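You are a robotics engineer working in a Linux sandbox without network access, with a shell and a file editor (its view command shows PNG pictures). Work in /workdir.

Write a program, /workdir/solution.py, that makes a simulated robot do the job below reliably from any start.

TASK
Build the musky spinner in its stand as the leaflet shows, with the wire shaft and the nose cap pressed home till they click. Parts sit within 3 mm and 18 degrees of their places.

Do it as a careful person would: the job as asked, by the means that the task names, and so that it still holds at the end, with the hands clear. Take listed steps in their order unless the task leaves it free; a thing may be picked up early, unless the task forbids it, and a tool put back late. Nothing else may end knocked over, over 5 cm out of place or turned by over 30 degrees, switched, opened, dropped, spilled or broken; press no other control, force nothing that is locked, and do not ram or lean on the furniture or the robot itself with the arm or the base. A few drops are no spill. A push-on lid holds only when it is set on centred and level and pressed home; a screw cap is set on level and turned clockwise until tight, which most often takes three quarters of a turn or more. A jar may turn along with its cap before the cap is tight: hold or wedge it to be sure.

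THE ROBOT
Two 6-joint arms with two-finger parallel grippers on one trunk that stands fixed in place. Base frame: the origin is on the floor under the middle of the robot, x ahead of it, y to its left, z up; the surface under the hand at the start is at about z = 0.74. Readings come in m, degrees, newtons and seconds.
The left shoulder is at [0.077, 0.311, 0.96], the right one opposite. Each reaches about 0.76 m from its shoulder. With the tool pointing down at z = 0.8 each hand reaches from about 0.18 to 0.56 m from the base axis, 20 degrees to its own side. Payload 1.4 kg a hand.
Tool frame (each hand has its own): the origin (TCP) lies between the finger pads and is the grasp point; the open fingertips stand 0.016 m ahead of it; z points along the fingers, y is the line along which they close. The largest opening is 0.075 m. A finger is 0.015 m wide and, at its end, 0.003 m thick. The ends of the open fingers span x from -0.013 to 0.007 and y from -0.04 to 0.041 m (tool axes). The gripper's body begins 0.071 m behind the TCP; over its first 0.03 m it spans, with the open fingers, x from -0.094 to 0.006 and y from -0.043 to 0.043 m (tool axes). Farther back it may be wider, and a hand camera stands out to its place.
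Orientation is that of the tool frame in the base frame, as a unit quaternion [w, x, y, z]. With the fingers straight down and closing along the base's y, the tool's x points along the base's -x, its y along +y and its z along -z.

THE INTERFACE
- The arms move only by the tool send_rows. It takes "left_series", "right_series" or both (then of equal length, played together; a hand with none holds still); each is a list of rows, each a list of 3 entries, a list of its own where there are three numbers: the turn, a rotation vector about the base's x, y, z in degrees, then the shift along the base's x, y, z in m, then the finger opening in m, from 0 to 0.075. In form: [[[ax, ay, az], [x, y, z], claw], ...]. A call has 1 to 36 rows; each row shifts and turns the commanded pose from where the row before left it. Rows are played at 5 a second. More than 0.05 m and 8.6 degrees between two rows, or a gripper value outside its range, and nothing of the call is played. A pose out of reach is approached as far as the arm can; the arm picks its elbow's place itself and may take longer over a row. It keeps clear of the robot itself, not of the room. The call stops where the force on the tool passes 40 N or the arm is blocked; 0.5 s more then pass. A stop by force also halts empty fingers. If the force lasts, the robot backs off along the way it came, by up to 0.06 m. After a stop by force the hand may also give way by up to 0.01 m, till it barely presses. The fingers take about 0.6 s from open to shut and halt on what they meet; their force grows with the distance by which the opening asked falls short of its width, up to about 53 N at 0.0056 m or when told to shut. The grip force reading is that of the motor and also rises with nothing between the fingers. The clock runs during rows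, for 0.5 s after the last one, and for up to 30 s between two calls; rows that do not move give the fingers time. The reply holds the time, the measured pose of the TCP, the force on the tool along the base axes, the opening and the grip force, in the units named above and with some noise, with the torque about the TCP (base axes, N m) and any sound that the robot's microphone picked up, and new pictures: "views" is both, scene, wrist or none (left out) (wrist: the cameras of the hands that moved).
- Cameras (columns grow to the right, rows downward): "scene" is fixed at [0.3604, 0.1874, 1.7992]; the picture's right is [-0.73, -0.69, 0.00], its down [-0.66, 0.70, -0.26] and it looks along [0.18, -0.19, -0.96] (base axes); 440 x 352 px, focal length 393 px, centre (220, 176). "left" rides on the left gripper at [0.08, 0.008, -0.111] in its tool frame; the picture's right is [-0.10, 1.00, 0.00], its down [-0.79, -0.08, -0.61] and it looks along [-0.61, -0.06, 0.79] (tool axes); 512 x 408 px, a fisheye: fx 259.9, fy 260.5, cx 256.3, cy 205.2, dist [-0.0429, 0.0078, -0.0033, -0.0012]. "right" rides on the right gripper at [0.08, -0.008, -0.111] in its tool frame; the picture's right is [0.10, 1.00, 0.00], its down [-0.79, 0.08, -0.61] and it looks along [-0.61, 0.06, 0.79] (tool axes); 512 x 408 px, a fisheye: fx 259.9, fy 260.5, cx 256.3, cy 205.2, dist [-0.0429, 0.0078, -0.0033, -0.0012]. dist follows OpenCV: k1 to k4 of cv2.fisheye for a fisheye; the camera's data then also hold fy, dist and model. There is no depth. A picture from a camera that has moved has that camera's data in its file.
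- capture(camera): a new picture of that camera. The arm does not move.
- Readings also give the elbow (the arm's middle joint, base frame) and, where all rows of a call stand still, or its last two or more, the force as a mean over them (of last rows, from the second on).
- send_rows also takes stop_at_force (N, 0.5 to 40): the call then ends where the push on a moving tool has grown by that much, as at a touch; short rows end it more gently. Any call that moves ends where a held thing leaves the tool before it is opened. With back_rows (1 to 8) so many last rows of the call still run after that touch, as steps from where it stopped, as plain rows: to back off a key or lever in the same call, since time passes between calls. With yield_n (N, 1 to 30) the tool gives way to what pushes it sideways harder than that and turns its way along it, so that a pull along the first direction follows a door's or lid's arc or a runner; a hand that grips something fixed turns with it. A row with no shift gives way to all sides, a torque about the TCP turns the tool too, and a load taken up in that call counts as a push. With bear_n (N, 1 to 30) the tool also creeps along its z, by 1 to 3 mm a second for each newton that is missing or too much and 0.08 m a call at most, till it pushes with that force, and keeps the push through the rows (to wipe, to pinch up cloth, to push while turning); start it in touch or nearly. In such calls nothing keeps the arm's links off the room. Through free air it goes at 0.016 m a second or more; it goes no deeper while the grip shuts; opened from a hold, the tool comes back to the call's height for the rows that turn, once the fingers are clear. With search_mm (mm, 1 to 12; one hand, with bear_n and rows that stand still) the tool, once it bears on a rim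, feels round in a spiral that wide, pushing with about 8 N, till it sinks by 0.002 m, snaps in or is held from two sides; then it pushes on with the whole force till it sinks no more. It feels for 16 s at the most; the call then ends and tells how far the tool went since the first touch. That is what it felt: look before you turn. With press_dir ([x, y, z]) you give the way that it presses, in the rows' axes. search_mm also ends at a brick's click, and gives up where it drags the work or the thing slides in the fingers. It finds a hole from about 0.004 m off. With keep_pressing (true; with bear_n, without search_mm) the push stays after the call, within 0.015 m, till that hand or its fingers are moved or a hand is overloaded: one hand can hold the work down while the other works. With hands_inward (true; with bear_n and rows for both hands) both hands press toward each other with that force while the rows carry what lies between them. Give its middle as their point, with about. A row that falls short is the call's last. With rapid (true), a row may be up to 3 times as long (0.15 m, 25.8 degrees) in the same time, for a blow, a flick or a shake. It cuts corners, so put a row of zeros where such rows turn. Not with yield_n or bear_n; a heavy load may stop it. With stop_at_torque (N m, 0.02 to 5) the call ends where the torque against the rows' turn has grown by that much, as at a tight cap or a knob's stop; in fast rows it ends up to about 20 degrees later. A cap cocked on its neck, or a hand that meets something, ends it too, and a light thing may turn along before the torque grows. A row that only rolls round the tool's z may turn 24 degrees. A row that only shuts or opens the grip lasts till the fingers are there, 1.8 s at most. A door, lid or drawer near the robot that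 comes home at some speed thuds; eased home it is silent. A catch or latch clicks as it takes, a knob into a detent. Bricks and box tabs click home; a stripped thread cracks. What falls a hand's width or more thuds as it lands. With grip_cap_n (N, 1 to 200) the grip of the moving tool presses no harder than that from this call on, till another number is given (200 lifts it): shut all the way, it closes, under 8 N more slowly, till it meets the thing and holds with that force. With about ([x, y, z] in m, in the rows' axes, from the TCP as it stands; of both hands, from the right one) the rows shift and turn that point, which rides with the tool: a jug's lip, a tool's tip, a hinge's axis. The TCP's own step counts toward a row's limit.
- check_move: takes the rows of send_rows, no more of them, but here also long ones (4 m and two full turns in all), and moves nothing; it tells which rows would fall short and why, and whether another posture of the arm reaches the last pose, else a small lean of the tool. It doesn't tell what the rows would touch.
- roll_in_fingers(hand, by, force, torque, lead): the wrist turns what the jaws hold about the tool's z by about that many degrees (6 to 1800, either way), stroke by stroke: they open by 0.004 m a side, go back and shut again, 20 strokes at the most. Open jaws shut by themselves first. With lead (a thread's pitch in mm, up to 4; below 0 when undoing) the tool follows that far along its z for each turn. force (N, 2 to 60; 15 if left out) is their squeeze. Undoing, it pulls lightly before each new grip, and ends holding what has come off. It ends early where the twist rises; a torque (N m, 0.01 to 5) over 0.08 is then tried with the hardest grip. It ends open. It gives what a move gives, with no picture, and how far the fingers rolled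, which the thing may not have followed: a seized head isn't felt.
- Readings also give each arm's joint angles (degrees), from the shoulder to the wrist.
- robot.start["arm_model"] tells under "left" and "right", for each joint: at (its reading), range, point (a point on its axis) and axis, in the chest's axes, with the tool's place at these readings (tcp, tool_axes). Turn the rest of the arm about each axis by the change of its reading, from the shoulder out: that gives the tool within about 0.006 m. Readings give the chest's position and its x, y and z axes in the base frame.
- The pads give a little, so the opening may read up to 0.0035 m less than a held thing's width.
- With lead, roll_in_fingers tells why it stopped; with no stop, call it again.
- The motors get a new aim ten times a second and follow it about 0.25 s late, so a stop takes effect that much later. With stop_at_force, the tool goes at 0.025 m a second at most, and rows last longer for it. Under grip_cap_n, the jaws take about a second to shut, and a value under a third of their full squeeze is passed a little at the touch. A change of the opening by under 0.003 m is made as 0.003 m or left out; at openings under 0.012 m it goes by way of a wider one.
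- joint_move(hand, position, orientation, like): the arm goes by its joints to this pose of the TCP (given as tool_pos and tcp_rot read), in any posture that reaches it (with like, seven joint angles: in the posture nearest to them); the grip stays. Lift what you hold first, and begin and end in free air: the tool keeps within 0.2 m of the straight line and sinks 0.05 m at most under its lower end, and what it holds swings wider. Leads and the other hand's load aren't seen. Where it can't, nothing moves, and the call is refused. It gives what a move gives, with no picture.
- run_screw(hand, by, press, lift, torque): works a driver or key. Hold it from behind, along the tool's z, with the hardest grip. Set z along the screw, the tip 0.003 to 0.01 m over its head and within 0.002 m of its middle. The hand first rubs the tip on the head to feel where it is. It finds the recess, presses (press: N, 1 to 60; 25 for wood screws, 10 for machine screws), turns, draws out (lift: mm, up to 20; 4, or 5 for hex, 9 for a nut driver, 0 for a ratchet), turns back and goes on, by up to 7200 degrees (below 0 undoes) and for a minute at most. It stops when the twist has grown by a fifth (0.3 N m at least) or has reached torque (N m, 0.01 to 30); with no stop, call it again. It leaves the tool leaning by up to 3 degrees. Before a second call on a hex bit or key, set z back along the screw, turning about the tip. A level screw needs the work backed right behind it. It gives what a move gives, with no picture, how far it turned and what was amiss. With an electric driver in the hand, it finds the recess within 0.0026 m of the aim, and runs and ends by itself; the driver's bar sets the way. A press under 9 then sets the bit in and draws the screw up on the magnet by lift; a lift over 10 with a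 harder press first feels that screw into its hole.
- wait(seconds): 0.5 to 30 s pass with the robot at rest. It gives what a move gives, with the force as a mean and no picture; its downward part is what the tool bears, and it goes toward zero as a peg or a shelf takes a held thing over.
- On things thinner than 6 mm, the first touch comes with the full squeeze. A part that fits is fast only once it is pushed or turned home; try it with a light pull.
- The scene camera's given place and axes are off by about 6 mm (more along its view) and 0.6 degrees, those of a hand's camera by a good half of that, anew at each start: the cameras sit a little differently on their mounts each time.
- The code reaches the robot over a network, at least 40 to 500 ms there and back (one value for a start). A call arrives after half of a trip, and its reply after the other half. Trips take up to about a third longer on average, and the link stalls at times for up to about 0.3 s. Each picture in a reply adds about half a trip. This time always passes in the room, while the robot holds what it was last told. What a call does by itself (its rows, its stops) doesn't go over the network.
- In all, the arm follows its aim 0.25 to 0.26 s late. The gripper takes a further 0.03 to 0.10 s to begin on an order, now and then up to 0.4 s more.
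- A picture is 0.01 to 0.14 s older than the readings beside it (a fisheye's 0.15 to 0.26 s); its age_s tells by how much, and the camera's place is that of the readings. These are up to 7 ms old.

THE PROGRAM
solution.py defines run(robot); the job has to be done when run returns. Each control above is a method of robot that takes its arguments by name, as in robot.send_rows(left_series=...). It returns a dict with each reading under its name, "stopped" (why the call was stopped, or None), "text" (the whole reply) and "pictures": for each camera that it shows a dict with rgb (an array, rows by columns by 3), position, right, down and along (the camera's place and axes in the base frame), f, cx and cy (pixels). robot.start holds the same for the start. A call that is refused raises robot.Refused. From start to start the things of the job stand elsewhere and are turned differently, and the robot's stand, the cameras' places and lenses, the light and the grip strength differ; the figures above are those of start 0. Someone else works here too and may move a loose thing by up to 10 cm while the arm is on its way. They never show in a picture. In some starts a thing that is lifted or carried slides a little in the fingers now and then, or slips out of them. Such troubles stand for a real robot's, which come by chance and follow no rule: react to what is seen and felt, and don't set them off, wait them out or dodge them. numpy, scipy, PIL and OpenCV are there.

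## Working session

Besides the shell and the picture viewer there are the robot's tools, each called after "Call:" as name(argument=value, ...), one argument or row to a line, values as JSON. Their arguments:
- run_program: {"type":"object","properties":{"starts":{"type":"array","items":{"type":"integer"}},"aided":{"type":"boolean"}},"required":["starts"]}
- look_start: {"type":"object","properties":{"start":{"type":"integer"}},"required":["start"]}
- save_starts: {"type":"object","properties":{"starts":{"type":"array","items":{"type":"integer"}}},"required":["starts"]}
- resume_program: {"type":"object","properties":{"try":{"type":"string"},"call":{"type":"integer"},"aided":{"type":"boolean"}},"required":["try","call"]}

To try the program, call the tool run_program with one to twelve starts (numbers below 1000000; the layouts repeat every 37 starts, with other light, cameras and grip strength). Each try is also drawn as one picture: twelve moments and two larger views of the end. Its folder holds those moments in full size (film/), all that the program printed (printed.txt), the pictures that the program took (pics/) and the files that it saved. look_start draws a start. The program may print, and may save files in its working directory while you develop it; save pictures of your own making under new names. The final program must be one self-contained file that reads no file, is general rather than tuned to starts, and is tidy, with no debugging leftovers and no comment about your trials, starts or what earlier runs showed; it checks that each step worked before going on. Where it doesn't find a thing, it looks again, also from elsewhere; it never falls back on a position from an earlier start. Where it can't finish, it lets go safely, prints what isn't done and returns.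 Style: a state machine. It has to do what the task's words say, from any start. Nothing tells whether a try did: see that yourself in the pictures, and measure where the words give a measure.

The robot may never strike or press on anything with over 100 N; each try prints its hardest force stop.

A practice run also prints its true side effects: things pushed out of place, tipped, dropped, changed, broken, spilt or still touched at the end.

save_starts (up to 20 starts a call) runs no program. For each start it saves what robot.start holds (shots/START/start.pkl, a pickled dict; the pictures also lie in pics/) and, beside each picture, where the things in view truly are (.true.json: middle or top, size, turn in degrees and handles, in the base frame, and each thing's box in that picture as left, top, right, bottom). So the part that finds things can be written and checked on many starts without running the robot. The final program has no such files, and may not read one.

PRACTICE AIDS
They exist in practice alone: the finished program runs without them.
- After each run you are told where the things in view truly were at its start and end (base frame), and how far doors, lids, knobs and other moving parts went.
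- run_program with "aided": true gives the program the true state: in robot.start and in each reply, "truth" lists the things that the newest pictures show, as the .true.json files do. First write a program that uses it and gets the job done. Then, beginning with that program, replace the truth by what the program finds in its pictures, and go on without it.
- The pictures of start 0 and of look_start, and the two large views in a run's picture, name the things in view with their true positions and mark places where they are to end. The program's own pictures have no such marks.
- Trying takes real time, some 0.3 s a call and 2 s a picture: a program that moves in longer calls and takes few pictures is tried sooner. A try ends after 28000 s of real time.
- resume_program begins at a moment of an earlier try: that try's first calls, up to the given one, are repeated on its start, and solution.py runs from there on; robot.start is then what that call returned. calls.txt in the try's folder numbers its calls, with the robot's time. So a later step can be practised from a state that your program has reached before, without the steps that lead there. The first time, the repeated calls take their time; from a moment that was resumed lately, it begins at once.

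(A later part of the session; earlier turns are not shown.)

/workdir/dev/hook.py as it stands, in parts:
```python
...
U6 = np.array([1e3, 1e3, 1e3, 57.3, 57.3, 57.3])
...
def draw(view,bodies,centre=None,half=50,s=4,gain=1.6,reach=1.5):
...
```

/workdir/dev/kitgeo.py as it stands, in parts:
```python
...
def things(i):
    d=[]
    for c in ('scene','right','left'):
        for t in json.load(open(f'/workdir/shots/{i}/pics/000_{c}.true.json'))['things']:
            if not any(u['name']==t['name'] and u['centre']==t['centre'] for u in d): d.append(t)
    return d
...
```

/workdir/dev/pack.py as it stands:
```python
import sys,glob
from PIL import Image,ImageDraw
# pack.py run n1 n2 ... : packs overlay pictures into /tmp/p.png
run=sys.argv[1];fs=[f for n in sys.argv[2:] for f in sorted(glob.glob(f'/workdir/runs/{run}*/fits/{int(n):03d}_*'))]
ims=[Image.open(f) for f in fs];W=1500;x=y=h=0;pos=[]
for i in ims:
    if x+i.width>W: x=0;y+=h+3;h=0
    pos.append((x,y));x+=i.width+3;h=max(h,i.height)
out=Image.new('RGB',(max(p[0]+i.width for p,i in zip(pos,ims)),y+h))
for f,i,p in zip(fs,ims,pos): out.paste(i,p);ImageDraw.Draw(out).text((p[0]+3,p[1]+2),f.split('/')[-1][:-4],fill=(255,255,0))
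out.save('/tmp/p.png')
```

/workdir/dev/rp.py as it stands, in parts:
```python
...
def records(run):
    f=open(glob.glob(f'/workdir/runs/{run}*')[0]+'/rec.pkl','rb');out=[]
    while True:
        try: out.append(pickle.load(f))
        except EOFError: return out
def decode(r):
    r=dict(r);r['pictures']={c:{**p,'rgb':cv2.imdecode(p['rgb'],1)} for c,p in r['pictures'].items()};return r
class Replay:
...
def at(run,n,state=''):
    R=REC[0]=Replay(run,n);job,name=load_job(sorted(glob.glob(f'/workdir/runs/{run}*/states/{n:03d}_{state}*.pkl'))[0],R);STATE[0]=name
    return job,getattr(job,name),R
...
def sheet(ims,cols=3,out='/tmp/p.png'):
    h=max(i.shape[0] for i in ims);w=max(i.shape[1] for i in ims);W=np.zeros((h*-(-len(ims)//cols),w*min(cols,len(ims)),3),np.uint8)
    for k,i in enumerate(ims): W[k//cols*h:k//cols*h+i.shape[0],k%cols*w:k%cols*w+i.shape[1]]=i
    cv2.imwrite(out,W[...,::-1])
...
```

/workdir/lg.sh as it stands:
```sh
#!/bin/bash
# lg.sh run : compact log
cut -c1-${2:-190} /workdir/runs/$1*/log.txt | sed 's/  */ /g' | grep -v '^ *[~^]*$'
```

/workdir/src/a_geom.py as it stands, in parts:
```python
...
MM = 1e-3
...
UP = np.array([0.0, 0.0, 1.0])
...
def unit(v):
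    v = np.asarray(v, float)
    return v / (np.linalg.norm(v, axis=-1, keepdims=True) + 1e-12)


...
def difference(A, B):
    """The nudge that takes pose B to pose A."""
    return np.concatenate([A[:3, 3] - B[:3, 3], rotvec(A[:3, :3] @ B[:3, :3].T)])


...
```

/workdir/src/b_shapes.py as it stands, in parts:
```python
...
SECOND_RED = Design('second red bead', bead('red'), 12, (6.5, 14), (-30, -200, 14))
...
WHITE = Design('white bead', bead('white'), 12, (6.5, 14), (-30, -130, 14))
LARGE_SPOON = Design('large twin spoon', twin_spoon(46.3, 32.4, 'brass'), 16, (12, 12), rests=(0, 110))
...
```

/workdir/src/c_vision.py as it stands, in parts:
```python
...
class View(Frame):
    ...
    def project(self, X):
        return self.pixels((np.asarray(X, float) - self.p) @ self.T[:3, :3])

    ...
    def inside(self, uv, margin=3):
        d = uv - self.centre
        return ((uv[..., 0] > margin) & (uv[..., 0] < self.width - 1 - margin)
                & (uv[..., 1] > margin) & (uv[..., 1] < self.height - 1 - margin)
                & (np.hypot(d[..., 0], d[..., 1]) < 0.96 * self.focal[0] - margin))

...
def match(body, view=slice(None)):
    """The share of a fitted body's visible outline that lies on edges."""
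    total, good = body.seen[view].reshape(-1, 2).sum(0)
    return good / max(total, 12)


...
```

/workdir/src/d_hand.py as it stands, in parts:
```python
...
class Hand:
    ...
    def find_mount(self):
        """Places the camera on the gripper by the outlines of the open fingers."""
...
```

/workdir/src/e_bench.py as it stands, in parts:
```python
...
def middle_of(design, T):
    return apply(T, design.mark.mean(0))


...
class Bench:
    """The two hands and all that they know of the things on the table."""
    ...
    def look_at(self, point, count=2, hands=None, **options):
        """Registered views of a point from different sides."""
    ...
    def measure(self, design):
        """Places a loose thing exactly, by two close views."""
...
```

View /workdir/runs/025_start1/film.png

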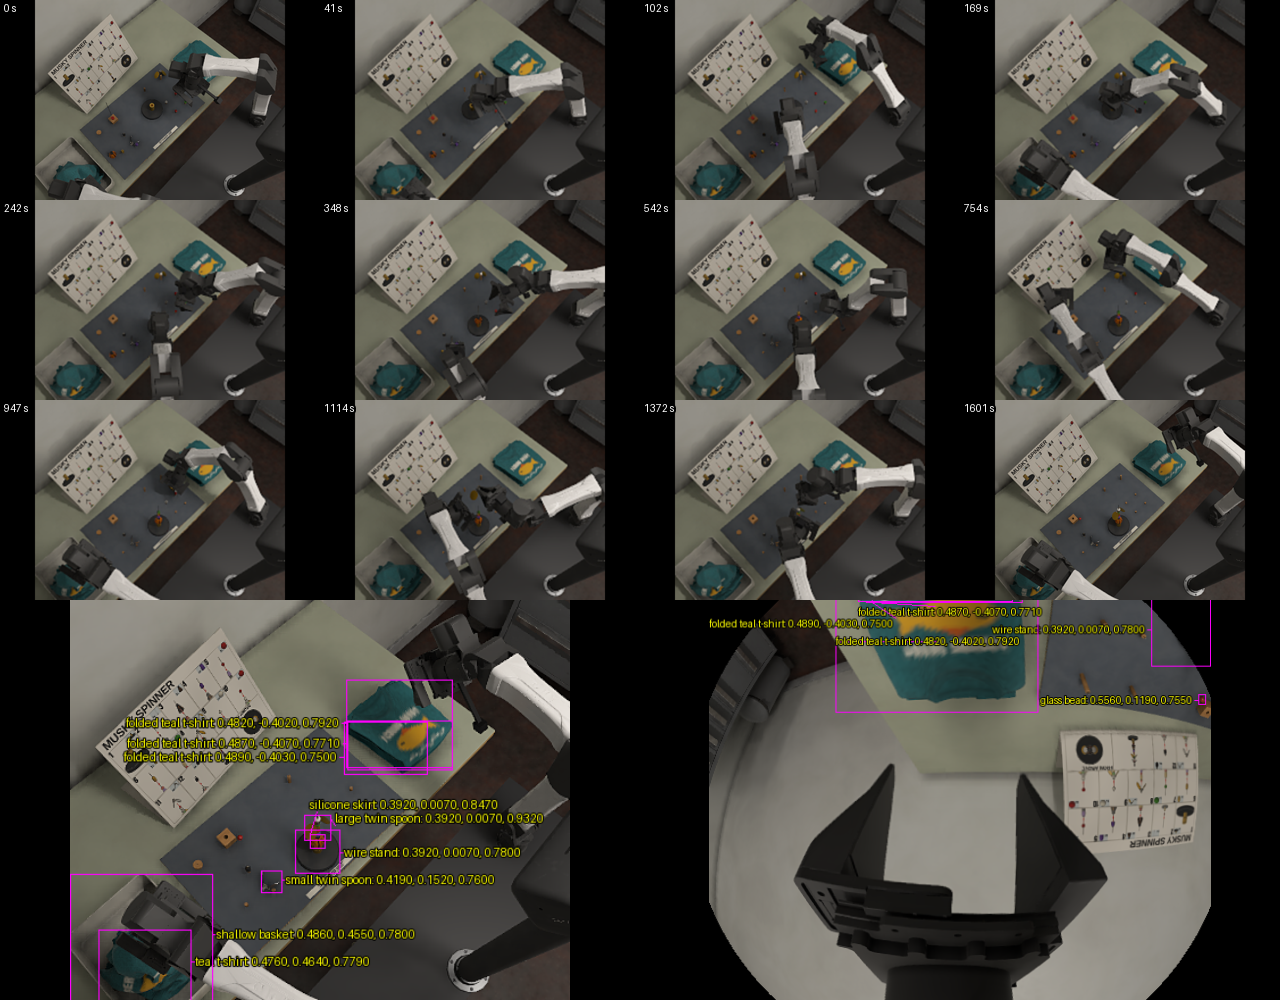

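```bash
cd /workdir && ./lg.sh 025_start1 200 | sed -n '/^\[435\]/,/^\[477\]/p'; ./lg.sh 025_start1 200 | sed -n '/^\[497\]/,$p' | cut -c1-150; ls runs/025_start1/fits | tr '\n' ' '
```

```text
[435] t=1210 cpu=195 recover second red bead 
[435] t=1210 cpu=195 find second red bead 
 [437] search second red bead 0.90 2 [ -30.65 -199.22 19.93] tilt 0
[437] t=1219 cpu=197 arrange second red bead 
[437] t=1219 cpu=197 choose second red bead 
[437] t=1219 cpu=198 fetch second red bead right lean 50 cost 0.5 q [ 32. 23. 135. -14. 126. 39.]
 [438] register 165 [ 0.27 -0.73 0.86] part 0.56(26) [ 0.06 0.3 -0. ]
 [447] held 0.83(18) [-1.04 -0.02 -0.67 -0.02 0.08 0.03] opening 11.9
[447] t=1244 cpu=199 offer second red bead 
[449] t=1251 cpu=200 align second red bead 
 [451] obs foot [ -1.61 2.4 277.16] tilt 0.5 part 0.94(18) [0.03 0.01 0.27] col 0.77(169)/0.87(225) [ 0.42 -2.46 0.42] w 214 108deg
 [453] obs foot [ 0.08 1.4 276.5 ] tilt 0.5 part 1.00(18) [ 0.01 -0. 0.04] col 0.73(172)/0.87(225) [ 0.03 -0.15 -0.09] 
 [455] obs foot [ 0.37 1.01 271.87] tilt 0.5 part 1.00(18) [ 0.01 -0.01 0.04] col 0.81(189)/0.86(225) [ 0.03 0.12 -0.13] 
 [457] obs foot [ 0.68 -0.19 265.28] tilt 0.1 part 1.00(18) [-0. 0. 0.] col 0.74(209)/0.88(225) [-0.25 0.3 -0.03] 
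[457] t=1258 cpu=201 thread second red bead 
 [459] STIR 0.0018000000000000002 [-85.53 -12.86 265.91]
 [460] is_on offset [ 6.35 259.02] tug 1.8
[461] t=1270 cpu=201 align second red bead 
 [463] obs foot [ 1.81 -0.83 276.75] tilt 0.5 part 1.00(18) [ 0. -0. 0.01] col 0.86(172)/0.91(225) [-0.51 0.4 0.02] w 218 108deg
 [465] obs foot [ 1.41 0.51 273.64] tilt 0.2 part 1.00(18) [ 0.01 -0.01 0.04] col 0.80(182)/0.89(226) [ 0.32 -0.36 -0.22] 
 [467] obs foot [ 1.33 1.58 270.7 ] tilt 0.0 part 1.00(18) [ 0. -0.01 -0.03] col 0.80(190)/0.89(226) [ 0.11 -0.04 0.05] 
[467] t=1274 cpu=203 thread second red bead 
 [469] STIR 0.0018000000000000002 [-85.97 -10.83 265.34]
 [473] is_on offset [ 5.23 257.09] tug 2.0
[473] t=1288 cpu=203 lower second red bead 
[475] t=1293 cpu=203 release second red bead 
 [476] TEXT heard: thud
[477] t=1297 cpu=203 check second red bead 
[497] t=1359 cpu=211 offer second red bead 
[499] t=1370 cpu=212 align second red bead 
 [501] obs foot [ 1.5 0.83 278.15] tilt 0.7 part 1.00(19) [-0.02 -0. -0.13] col 0.83(148)/0.88(190) [ 0.07 -1.76 -0.05] w 197 110deg
 [503] obs foot [ -0.86 -1.09 274.91] tilt 0.2 part 1.00(19) [-0.01 0.01 -0.01] col 0.80(161)/0.91(189) [ 0.1 -0.17 -0.32] 
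 [505] obs foot [ 0.34 0.09 269.86] tilt 0.0 part 1.00(19) [-0.01 0.01 0.05] col 0.75(169)/0.89(188) [-0.85 -0.4 -0.61] 
[505] t=1375 cpu=213 thread second red bead 
 [507] STIR 0.0018000000000000002 [-90.47 -13.9 273.08]
[508] t=1384 cpu=213 align second red bead 
 [510] obs foot [ -0.93 0.85 274.19] tilt 0.3 part 1.00(19) [ 0.01 -0.01 -0.01] col 0.83(161)/0.88(189) [0.9 1.07 0.54] w 195 111deg
 [512] obs foot [ 1.1 1.87 276.08] tilt 0.1 part 1.00(19) [-0.02 0.02 0.03] col 0.79(152)/0.91(189) [-0.23 0.07 -0.14] 
 [514] obs foot [ 0.55 1.53 271.72] tilt 0.1 part 1.00(19) [ 0. -0. -0.02] col 0.84(165)/0.88(189) [ 0.27 -0.08 -0.29] 
[514] t=1389 cpu=214 thread second red bead 
 [516] STIR 0.0018000000000000002 [-87.11 -13.03 270.18]
[517] t=1399 cpu=214 align second red bead 
 [519] obs foot [ 0.85 1.03 272.66] tilt 0.1 part 1.00(19) [-0. 0. -0.01] col 0.81(163)/0.90(189) [ 0.44 -0.28 -0.24] w 196 109deg
 [521] obs foot [ -2.29 -2.1 276.58] tilt 0.2 part 1.00(19) [ 0.01 -0.01 -0.01] col 0.80(160)/0.89(189) [0.09 0.49 0.21] 
 [523] obs foot [ -1.29 -1.83 273.84] tilt 0.6 part 1.00(19) [ 0.01 -0.01 -0.01] col 0.81(164)/0.88(189) [-0.14 -0.15 -0.35] 
[523] t=1404 cpu=216 thread second red bead 
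 [525] STIR 0.0018000000000000002 [-90.94 -17.74 273.58]
[526] t=1414 cpu=216 align second red bead 
 [528] obs foot [ -0.79 -0.79 274.67] tilt 0.2 part 1.00(19) [-0.01 -0. -0.04] col 0.78(164)/0.90(189) [0.19 0.21 0.02] w 197 110deg
 [530] obs foot [ 2.78 2.85 274.77] tilt 0.2 part 1.00(19) [0.01 0. 0.05] col 0.77(155)/0.89(189) [-0.04 0.03 -0.06] 
 [532] obs foot [ 2.23 3.68 271.92] tilt 0.3 part 1.00(19) [-0.01 0.01 0.01] col 0.82(164)/0.89(189) [0.11 0.01 0.16] 
 [534] obs foot [ 1.18 2.94 265.62] tilt 0.3 part 1.00(19) [-0.02 0.02 0.01] col 0.81(178)/0.89(189) [-0.02 0.01 -0.06] 
 [536] obs foot [ 1.11 3.35 266.1 ] tilt 0.1 part 1.00(19) [ 0. -0.01 -0.03] col 0.82(174)/0.90(189) [ 0.34 -0.51 -0.01] 
 [538] obs foot [ 1.31 3.44 266.07] tilt 0.2 part 1.00(19) [-0. 0.01 0.01] col 0.82(175)/0.90(189) [-0.2 -0.02 0.08] 
[538] t=1424 cpu=218 thread second red bead 
 [540] STIR 0.0018000000000000002 [-86.4 -12.99 269.58]
 [541] is_on offset [ 3.94 258.06] tug 2.0
[542] t=1436 cpu=218 align second red bead 
 [544] obs foot [ 2.51 1.68 276.28] tilt 0.2 part 1.00(19) [ 0.01 -0.01 -0.02] col 0.79(155)/0.86(189) [-0.01 0.46 -0.01] w 197 109deg
 [546] obs foot [ -2.4 -2.61 274.11] tilt 0.1 part 1.00(19) [-0.02 0.01 0. ] col 0.77(166)/0.87(189) [0.04 0.03 0.07] 
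 [548] obs foot [ -2.53 -2.58 270.52] tilt 0.1 part 1.00(19) [0. 0.01 0.03] col 0.84(175)/0.87(189) [ 0.1 -0.21 0.03] 
[548] t=1441 cpu=220 thread second red bead 
 [550] STIR 0.0018000000000000002 [-93.1 -19.11 273.2 ]
[551] t=1451 cpu=220 align second red bead 
 [553] obs foot [ -2.6 -2.43 274.71] tilt 0.1 part 1.00(19) [-0.01 0.01 0.01] col 0.81(165)/0.87(189) [ 0.21 -0.54 -0.11] w 198 111deg
 [555] obs foot [ 0.15 0.14 273.6 ] tilt 0.1 part 1.00(19) [-0. -0.01 -0.04] col 0.79(164)/0.90(189) [-0.08 -0.18 -0.04] 
 [557] obs foot [ 1.13 0.11 271.31] tilt 0.3 part 1.00(19) [-0. 0.01 0.04] col 0.82(168)/0.89(189) [-0.35 0.33 -0.28] 
 [559] obs foot [ 0.4 -0.46 267.54] tilt 0.2 part 1.00(19) [-0.03 0.02 -0.02] col 0.79(177)/0.89(189) [-0.06 0.67 0.17] 
[559] t=1458 cpu=221 thread second red bead 
 [561] STIR 0.0018000000000000002 [-89.58 -13.92 272.48]
[562] t=1468 cpu=221 align second red bead 
 [564] obs foot [ -0.37 1.03 274.71] tilt 0.3 part 1.00(19) [ 0.01 -0.01 -0.01] col 0.83(162)/0.88(189) [ 0.35 -0.28 0.08] w 195 110deg
 [566] obs foot [ 2.76 3.88 275.39] tilt 0.1 part 1.00(19) [ 0.01 -0.01 -0. ] col 0.79(157)/0.87(189) [-0.26 -0. 0.05] 
 [568] obs foot [ 2.07 3.45 271.62] tilt 0.3 part 1.00(19) [ 0.01 -0.01 0.03] col 0.80(164)/0.89(189) [ 0.18 -0.2 0. ] 
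 [570] obs foot [ 3.06 4.06 267.72] tilt 0.2 part 1.00(19) [-0. 0. -0.01] col 0.83(172)/0.89(189) [-0.26 -0.04 0.07] 
[570] t=1474 cpu=223 thread second red bead 
 [575] is_on offset [ 2.06 253.41] tug 1.1
[575] t=1483 cpu=223 lower second red bead 
[577] t=1487 cpu=223 release second red bead 
 [578] TEXT heard: thud
[579] t=1491 cpu=223 check second red bead 
 [584] check 0.12(21)/0.30(23) [-0.17 0.32 -0.19 -0.03 -0.03 -0. ] yaw 0
 [584] TROUBLE the second red bead is not on the stand
[584] t=1502 cpu=224 recover second red bead 
[584] t=1502 cpu=224 find second red bead 
 [586] search second red bead 0.83 2 [70.13 99.08 6.36] tilt 90
[586] t=1511 cpu=226 arrange second red bead 
[586] t=1511 cpu=226 choose second red bead 
 [589] measure second red bead 0.96(26)/0.90(21) [ 68.69 103.95 6.41] tilt 90 [ 1.05 -0.59 0.02 0.02 0.01 0.19]
 [589] TROUBLE the second red bead cannot be taken
[589] t=1528 cpu=227 recover second red bead 
[589] t=1528 cpu=227 find second red bead 
[589] t=1528 cpu=227 arrange second red bead 
[589] t=1528 cpu=227 choose second red bead 
 [593] measure second red bead 0.96(26)/0.86(21) [ 68.7 103.98 6.46] tilt 90 [ 0.02 0.03 0.05 0.2 0.09 -0.14]
 [593] TROUBLE the second red bead cannot be taken
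[593] t=1545 cpu=228 recover second red bead 
[593] t=1545 cpu=228 find second red bead 
[593] t=1545 cpu=228 arrange second red bead 
[593] t=1545 cpu=228 choose second red bead 
 [597] measure second red bead 0.92(25)/0.85(21) [ 68.7 103.95 6.3 ] tilt 91 [-0. -0.04 -0.16 0.01 0.01 -0.05]
 [597] TROUBLE the second red bead cannot be taken
[597] t=1562 cpu=230 recover second red bead 
[597] t=1562 cpu=230 find second red bead 
[597] t=1562 cpu=230 arrange second red bead 
[597] t=1562 cpu=230 choose second red bead 
 [601] measure second red bead 0.92(26)/0.90(21) [ 68.58 104.03 6.57] tilt 91 [-0.13 0.09 0.27 0.02 0.01 -0.04]
 [601] TROUBLE the second red bead cannot be taken
[601] t=1579 cpu=231 recover second red bead 
[601] t=1579 cpu=231 find second red bead 
[601] t=1579 cpu=231 arrange second red bead 
[601] t=1579 cpu=231 choose second red bead 
 [605] measure second red bead 0.92(26)/0.86(21) [ 68.63 104.1 6.59] tilt 90 [ 0.05 0.06 0.02 -0.09 -0.04 -0.17]
 [605] TROUBLE the second red bead cannot be taken
[605] t=1596 cpu=232 give_up second red bead 
[605] t=1596 cpu=232 finish second red bead 
[606] t=1600 cpu=232 report second red bead 
032_search_large.png 032_search_skirt.png 032_search_small.png 032_search_stand.png 035_measure.png 037_pick.png 047_held.png 057_measure.png 058_pick.png 067_held.png 071_observe.png 073_observe.png 075_observe.png 077_observe.png 079_observe.png 081_observe.png 085_observe.png 091_check.png 093_measure.png 095_pick.png 104_held.png 108_observe.png 110_observe.png 112_observe.png 116_observe.png 127_check.png 128_pick.png 135_held.png 139_observe.png 141_observe.png 143_observe.png 145_observe.png 147_observe.png 149_observe.png 153_observe.png 163_check.png 164_pick.png 174_held.png 178_observe.png 180_observe.png 182_observe.png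 184_observe.png 186_observe.png 200_check.png 201_pick.png 210_held.png 214_observe.png 216_observe.png 218_observe.png 222_observe.png 230_check.png 231_pick.png 241_held.png 245_observe.png 247_observe.png 249_observe.png 261_check.png 263_measure.png 265_search_large.png 267_search_large.png 280_search_large.png 282_search_large.png 300_search_large.png 302_search_large.png 304_search_large.png 306_measure.png 308_pick.png 319_held.png 328_measure.png 330_search_large.png 333_measure.png 335_pick.png 346_held.png 355_measure.png 357_search_large.png 360_measure.png 362_pick.png 364_measure.png 367_search_large.png 370_measure.png 372_pick.png 381_held.png 386_observe.png 388_observe.png 390_observe.png 392_observe.png 394_observe.png 398_observe.png 405_check.png 406_pick.png 413_held.png 417_observe.png 419_observe.png 421_observe.png 423_observe.png 434_check.png 435_pick.png 437_search_second.png 438_pick.png 447_held.png 451_observe.png 453_observe.png 455_observe.png 457_observe.png 463_observe.png 465_observe.png 467_observe.png 482_check.png 484_search_second.png 487_measure.png 488_pick.png 497_held.png 501_observe.png 503_observe.png 505_observe.png 510_observe.png 512_observe.png 514_observe.png 519_observe.png 521_observe.png 523_observe.png 528_observe.png 530_observe.png 532_observe.png 534_observe.png 536_observe.png 538_observe.png 544_observe.png 546_observe.png 548_observe.png 553_observe.png 555_observe.png 557_observe.png 559_observe.png 564_observe.png 566_observe.png 568_observe.png 570_observe.png 584_check.png 586_search_second.png 589_measure.png 593_measure.png 597_measure.png 601_measure.png 605_measure.png 
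```

```bash
cd /workdir && python dev/pack.py 025_start1 32 263 265 304 306 308 319 328 346 355
```

```text
(no output)
```

View /tmp/p.png

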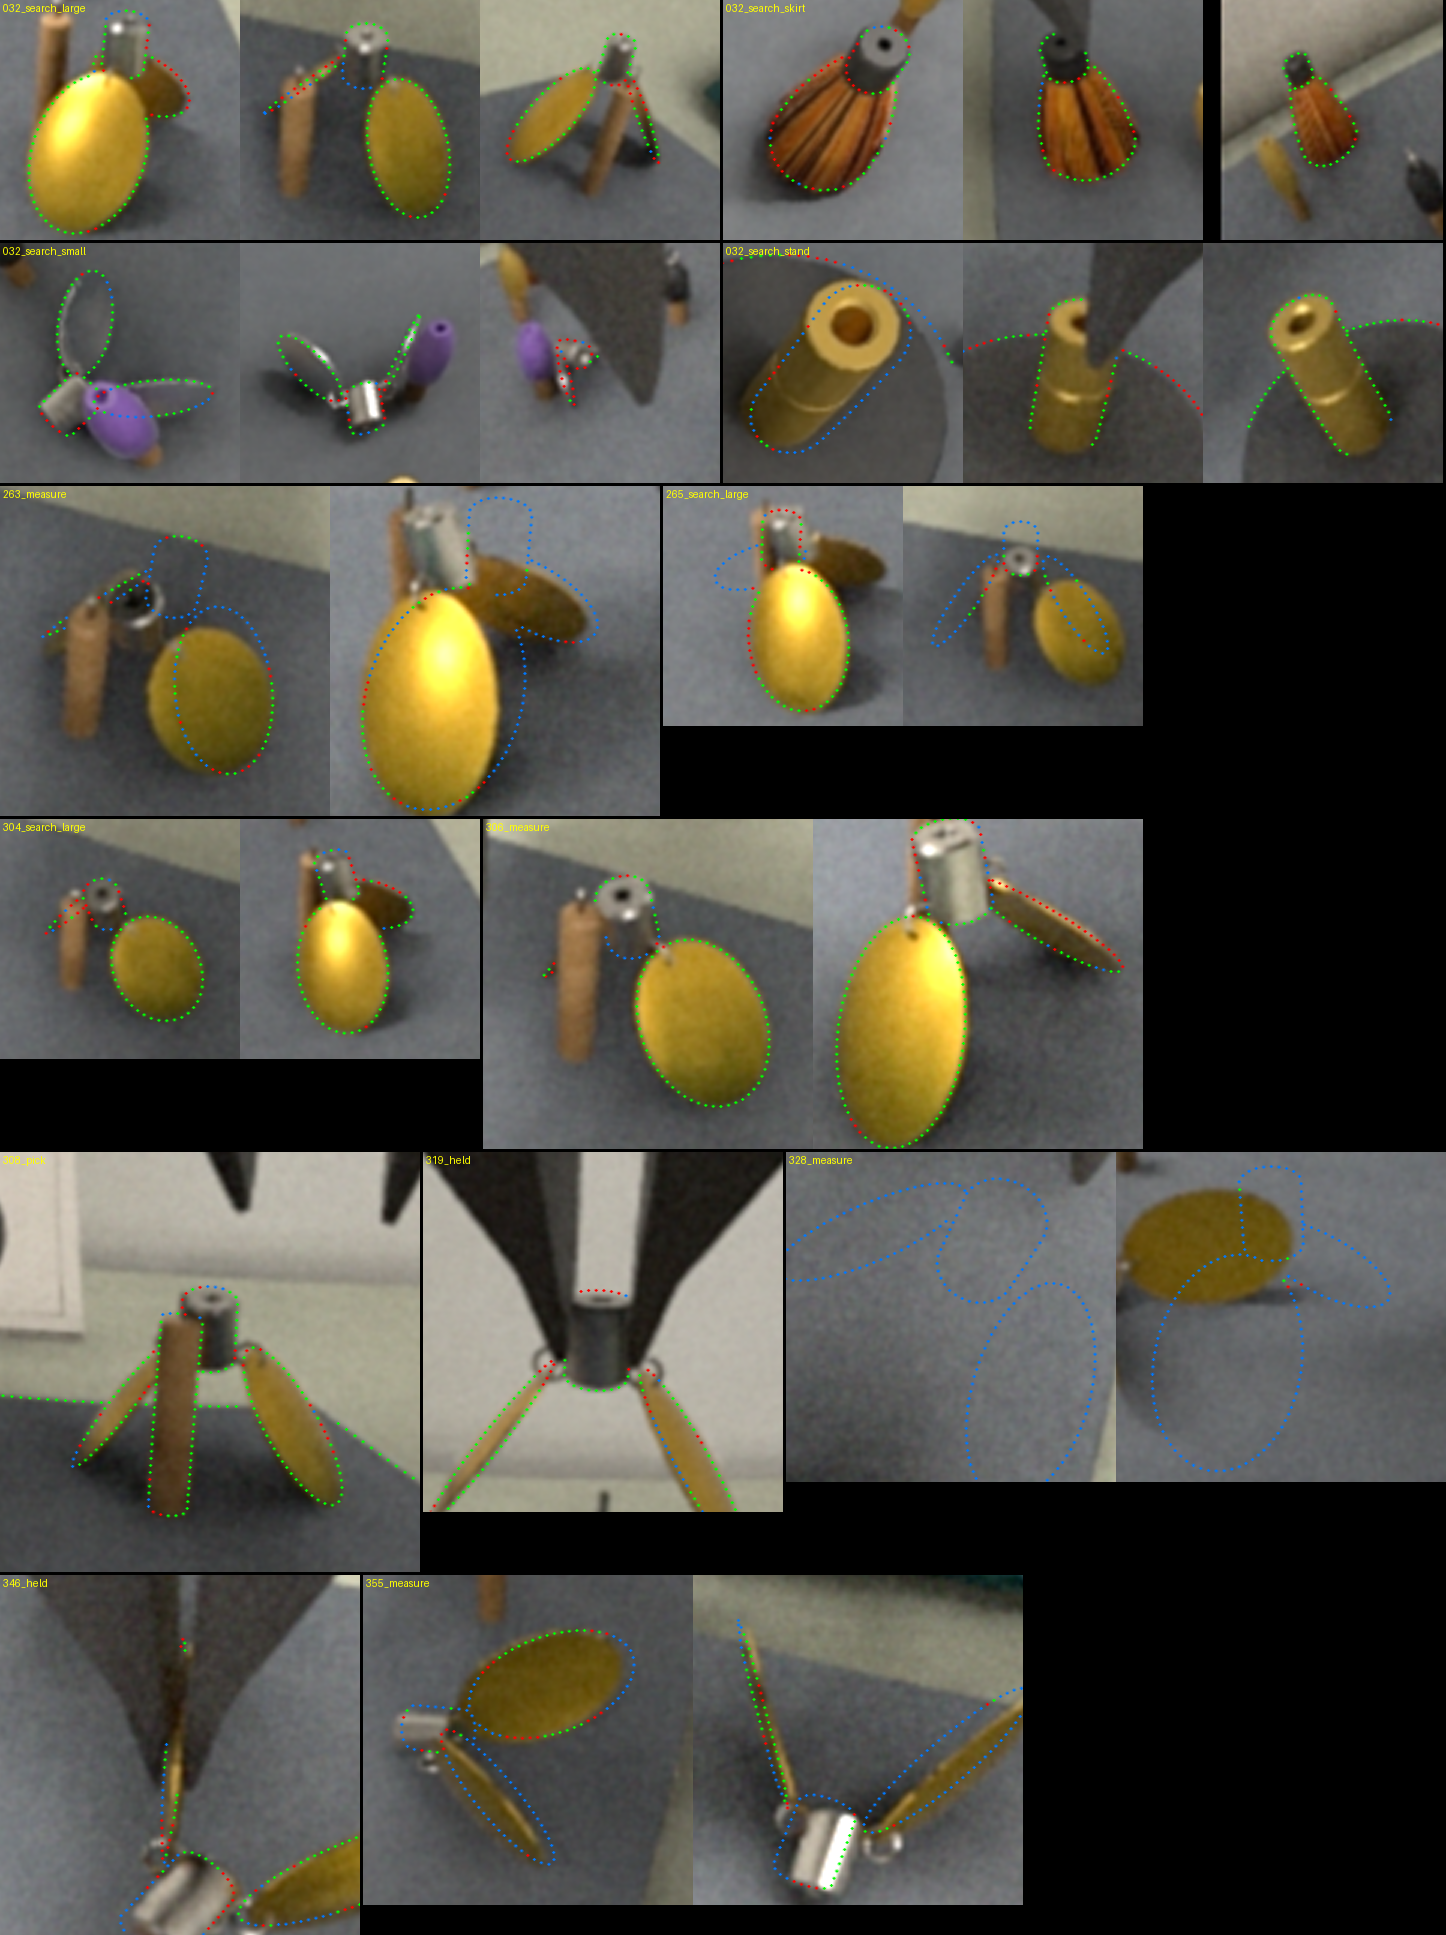

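```bash
cd /workdir && python dev/pack.py 025_start1 413 423 435 438 447 457 467 488 497 505 514 523 538 559 570
```

```text
(no output)
```

View /tmp/p.png

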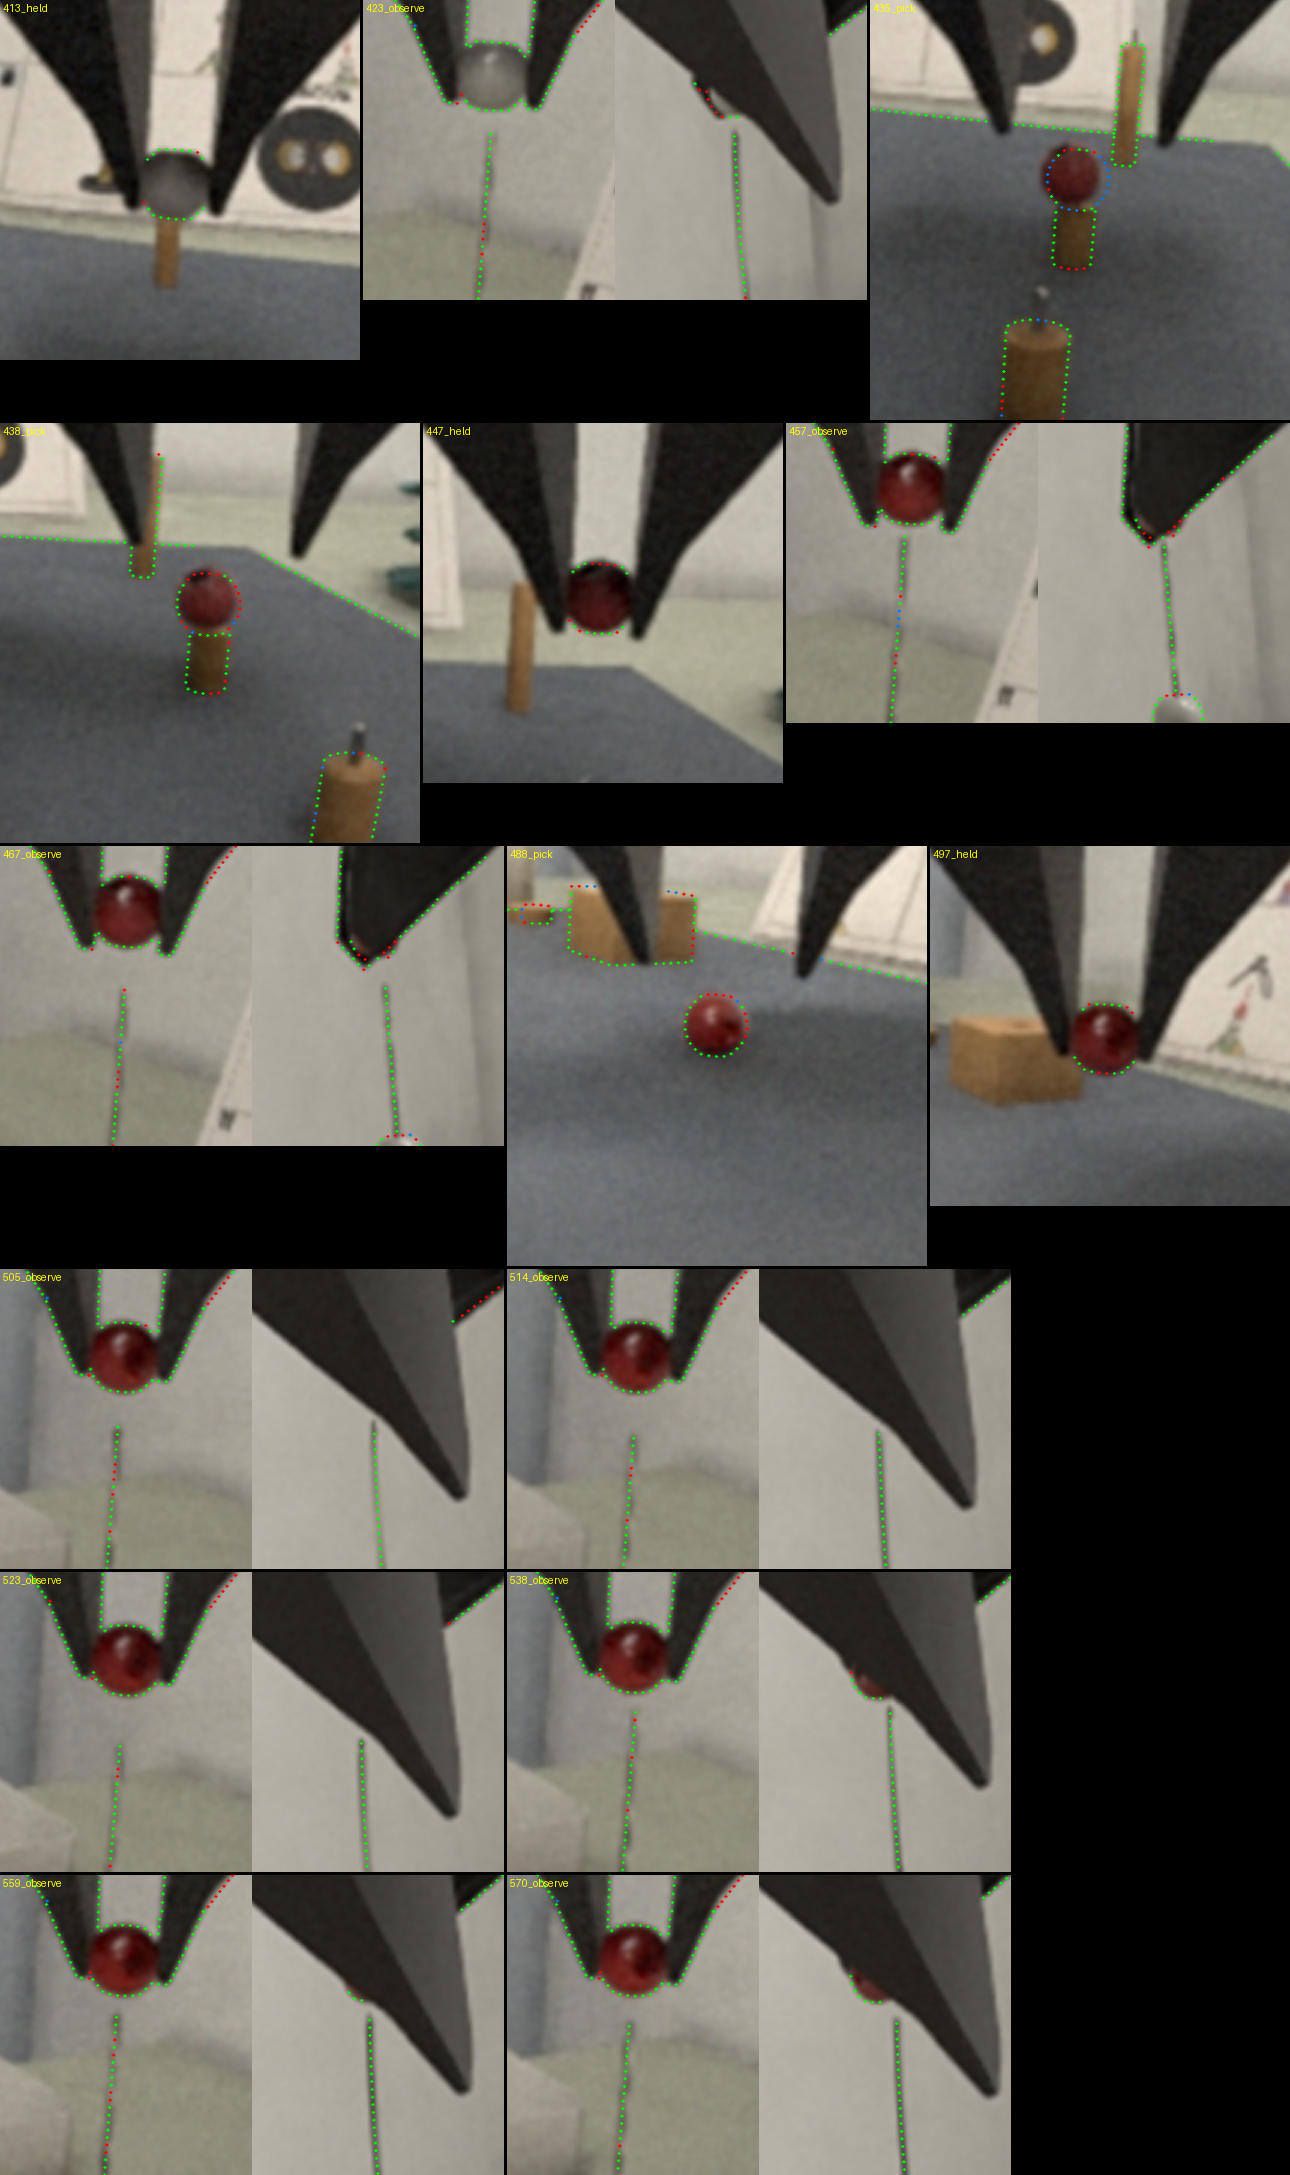

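```bash
cd /workdir && ls -l --time-style=full-iso runs/025_start1/states | awk '{print $7,$9}' | sed -n '2p;20p;40p;60p;100p;$p'; ls -l --time-style=full-iso runs/025_start1/film.png runs/025_start6/film.png| awk '{print $7,$9}'; ls runs/025_start1/pics | wc -l; ls runs/025_start6/pics | head -8; du -sh runs; df -h . | tail -1
cat > dev/m1.py <<'E'
from rp import *
L=records('025_start6');R=Replay('025_start6');b=Bench(R);H={h.name:h for h in b.hands};ims=[]
for name,kw,r in L[1:9]:
    if name!='capture': continue
    r=decode(r);h=H[kw['camera']];h.robot=type('C',(),{'capture':lambda s,camera:r})();ok=h.find_mount();v,bs=LAST[0][0],LAST[1]
    print(h.name,ok,match(bs[0]),difference(v.T,v.prior)*U6,v.grain);ims.append(draw(v,bs,np.zeros(3),(120,70),3))
sheet(ims,2)
E
cd dev && python m1.py
```

```text
09:18:57.528692111 000_survey.pkl
09:24:21.131832967 106_align.pkl
09:28:38.309174388 198_check.pkl
09:35:16.857153166 302_find.pkl
09:42:08.445134010 413_offer.pkl
09:54:37.571751393 606_report.pkl
00:00:00.000000000 runs/025_start1/film.png
00:00:00.000000000 runs/025_start6/film.png
626
000_left.json
000_left.png
000_right.json
000_right.png
000_scene.json
000_scene.png
002_left.json
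002_left.png
748M	runs
/dev/vda        252G  2.6G   79G   4% /
left True 0.9856115107913669 [ 2.86 -2.39 -4.    0.05 -0.01  0.04] 2.349590539932251
right False 0.5415191884698539 [ 1.17  0.65  1.55 -0.1   0.02  0.09] 1.4293041229248047
right False 0.5332390086404208 [ 1.09  0.62  1.68 -0.08  0.02  0.08] 1.359952449798584
right False 0.5348269133732236 [ 1.12  0.63  1.61 -0.09  0.02  0.09] 1.5919896364212036
```

View /tmp/p.png

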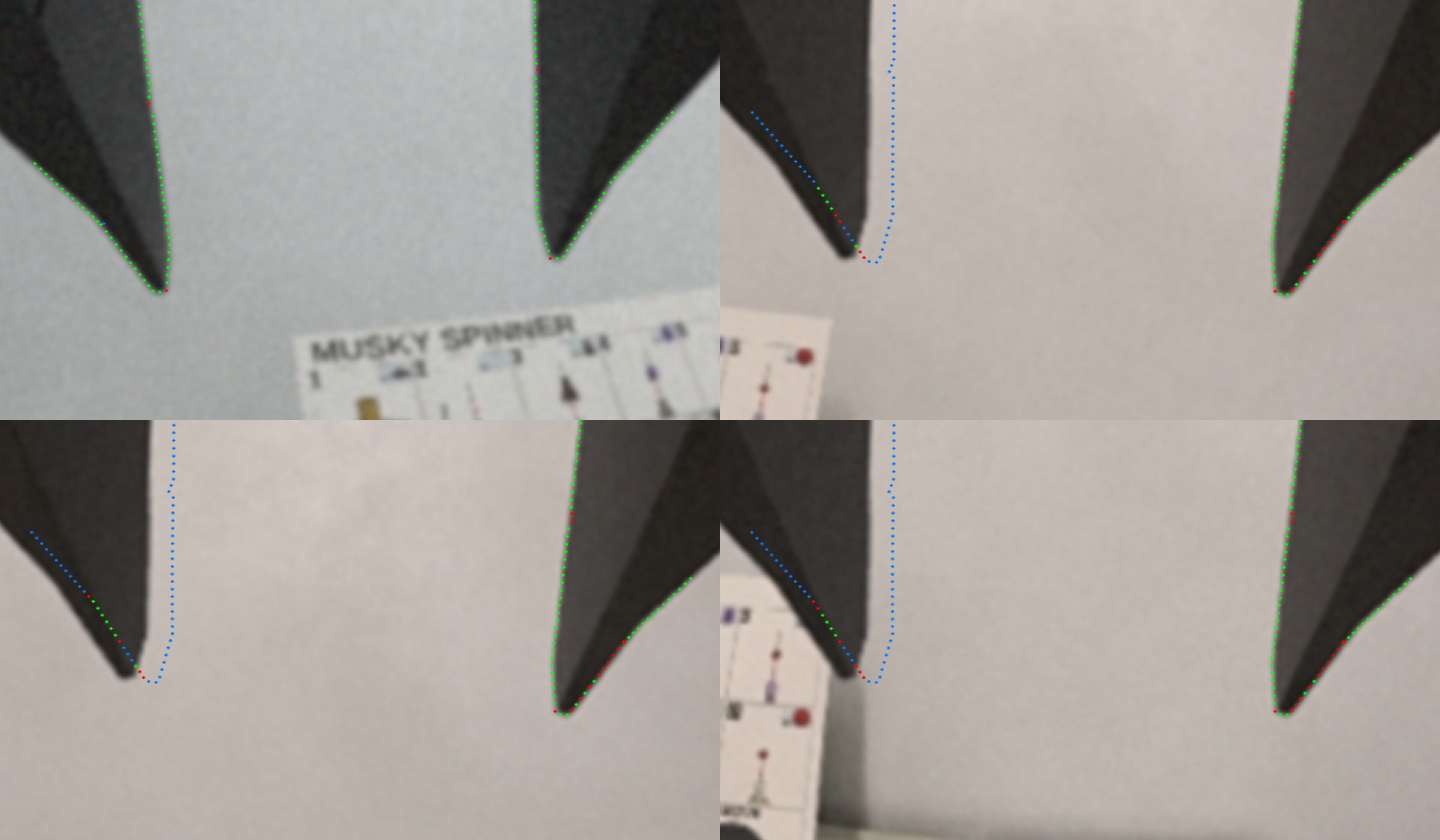

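```bash
cd /workdir/dev && cat > m2.py <<'E'
from rp import *
ims=[]
_m=Bench.measure
def show(n,state,design,look=None):
    job,st,R=at('025_start1',n,state);b=job.bench
    if look is not None:
        views=b.look_at(b.missing[design],distances=(0.3,0.26,0.36),without=[design]);P=look
    else:
        b.measure(design);views=LAST[0];P=middle_of(design,b.things[design].T)
    for v in views: ims.append(draw(v,None,P,16,9,gain=2.2));print(n,np.linalg.norm(v.p-P),unit(v.p-P))
    return views,P
D=[show(435,'find',SECOND_RED,np.array([-30.65,-199.2,20])*MM),show(484,'choose',SECOND_RED),show(586,'choose',SECOND_RED)]
job,st,R=at('025_start1',302,'find');b=job.bench
for n,s,d in ((261,'choose',LARGE_SPOON),(357,'choose',LARGE_SPOON),(330,'choose',LARGE_SPOON)):
    job,st,R=at('025_start1',n,s);b=job.bench
    try: b.measure(d)
    except Trouble: pass
    for v in LAST[0]:
        for B in (WHITE,SECOND_RED):
            P=B.seat+UP*.006
            if v.inside(v.project(P),16): ims.append(draw(v,None,P,16,9,gain=2.2 if B is SECOND_RED else 1.3));print(n,B.name,np.linalg.norm(v.p-P))
sheet(ims,5)
E
python m2.py 2>&1 | grep -v '\] '
```

```text
435 0.2928935495591951 [-0.63 -0.21  0.75]
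435 0.2951908235943162 [ 0.06 -0.83  0.55]
484 0.17311107550300284 [-0.57  0.32  0.76]
484 0.16996232925378624 [-0.52 -0.64  0.57]
586 0.17233254081499788 [-0.61  0.2   0.77]
586 0.2129713624468634 [-0.25 -0.77  0.58]
261 white bead 0.2842102789955131
261 second red bead 0.23187391586577394
357 white bead 0.19837390875256902
357 second red bead 0.16087382030778852
330 white bead 0.21692586168897843
330 second red bead 0.18447711889630716
330 white bead 0.22835192159128154
330 second red bead 0.17230574221619466
```

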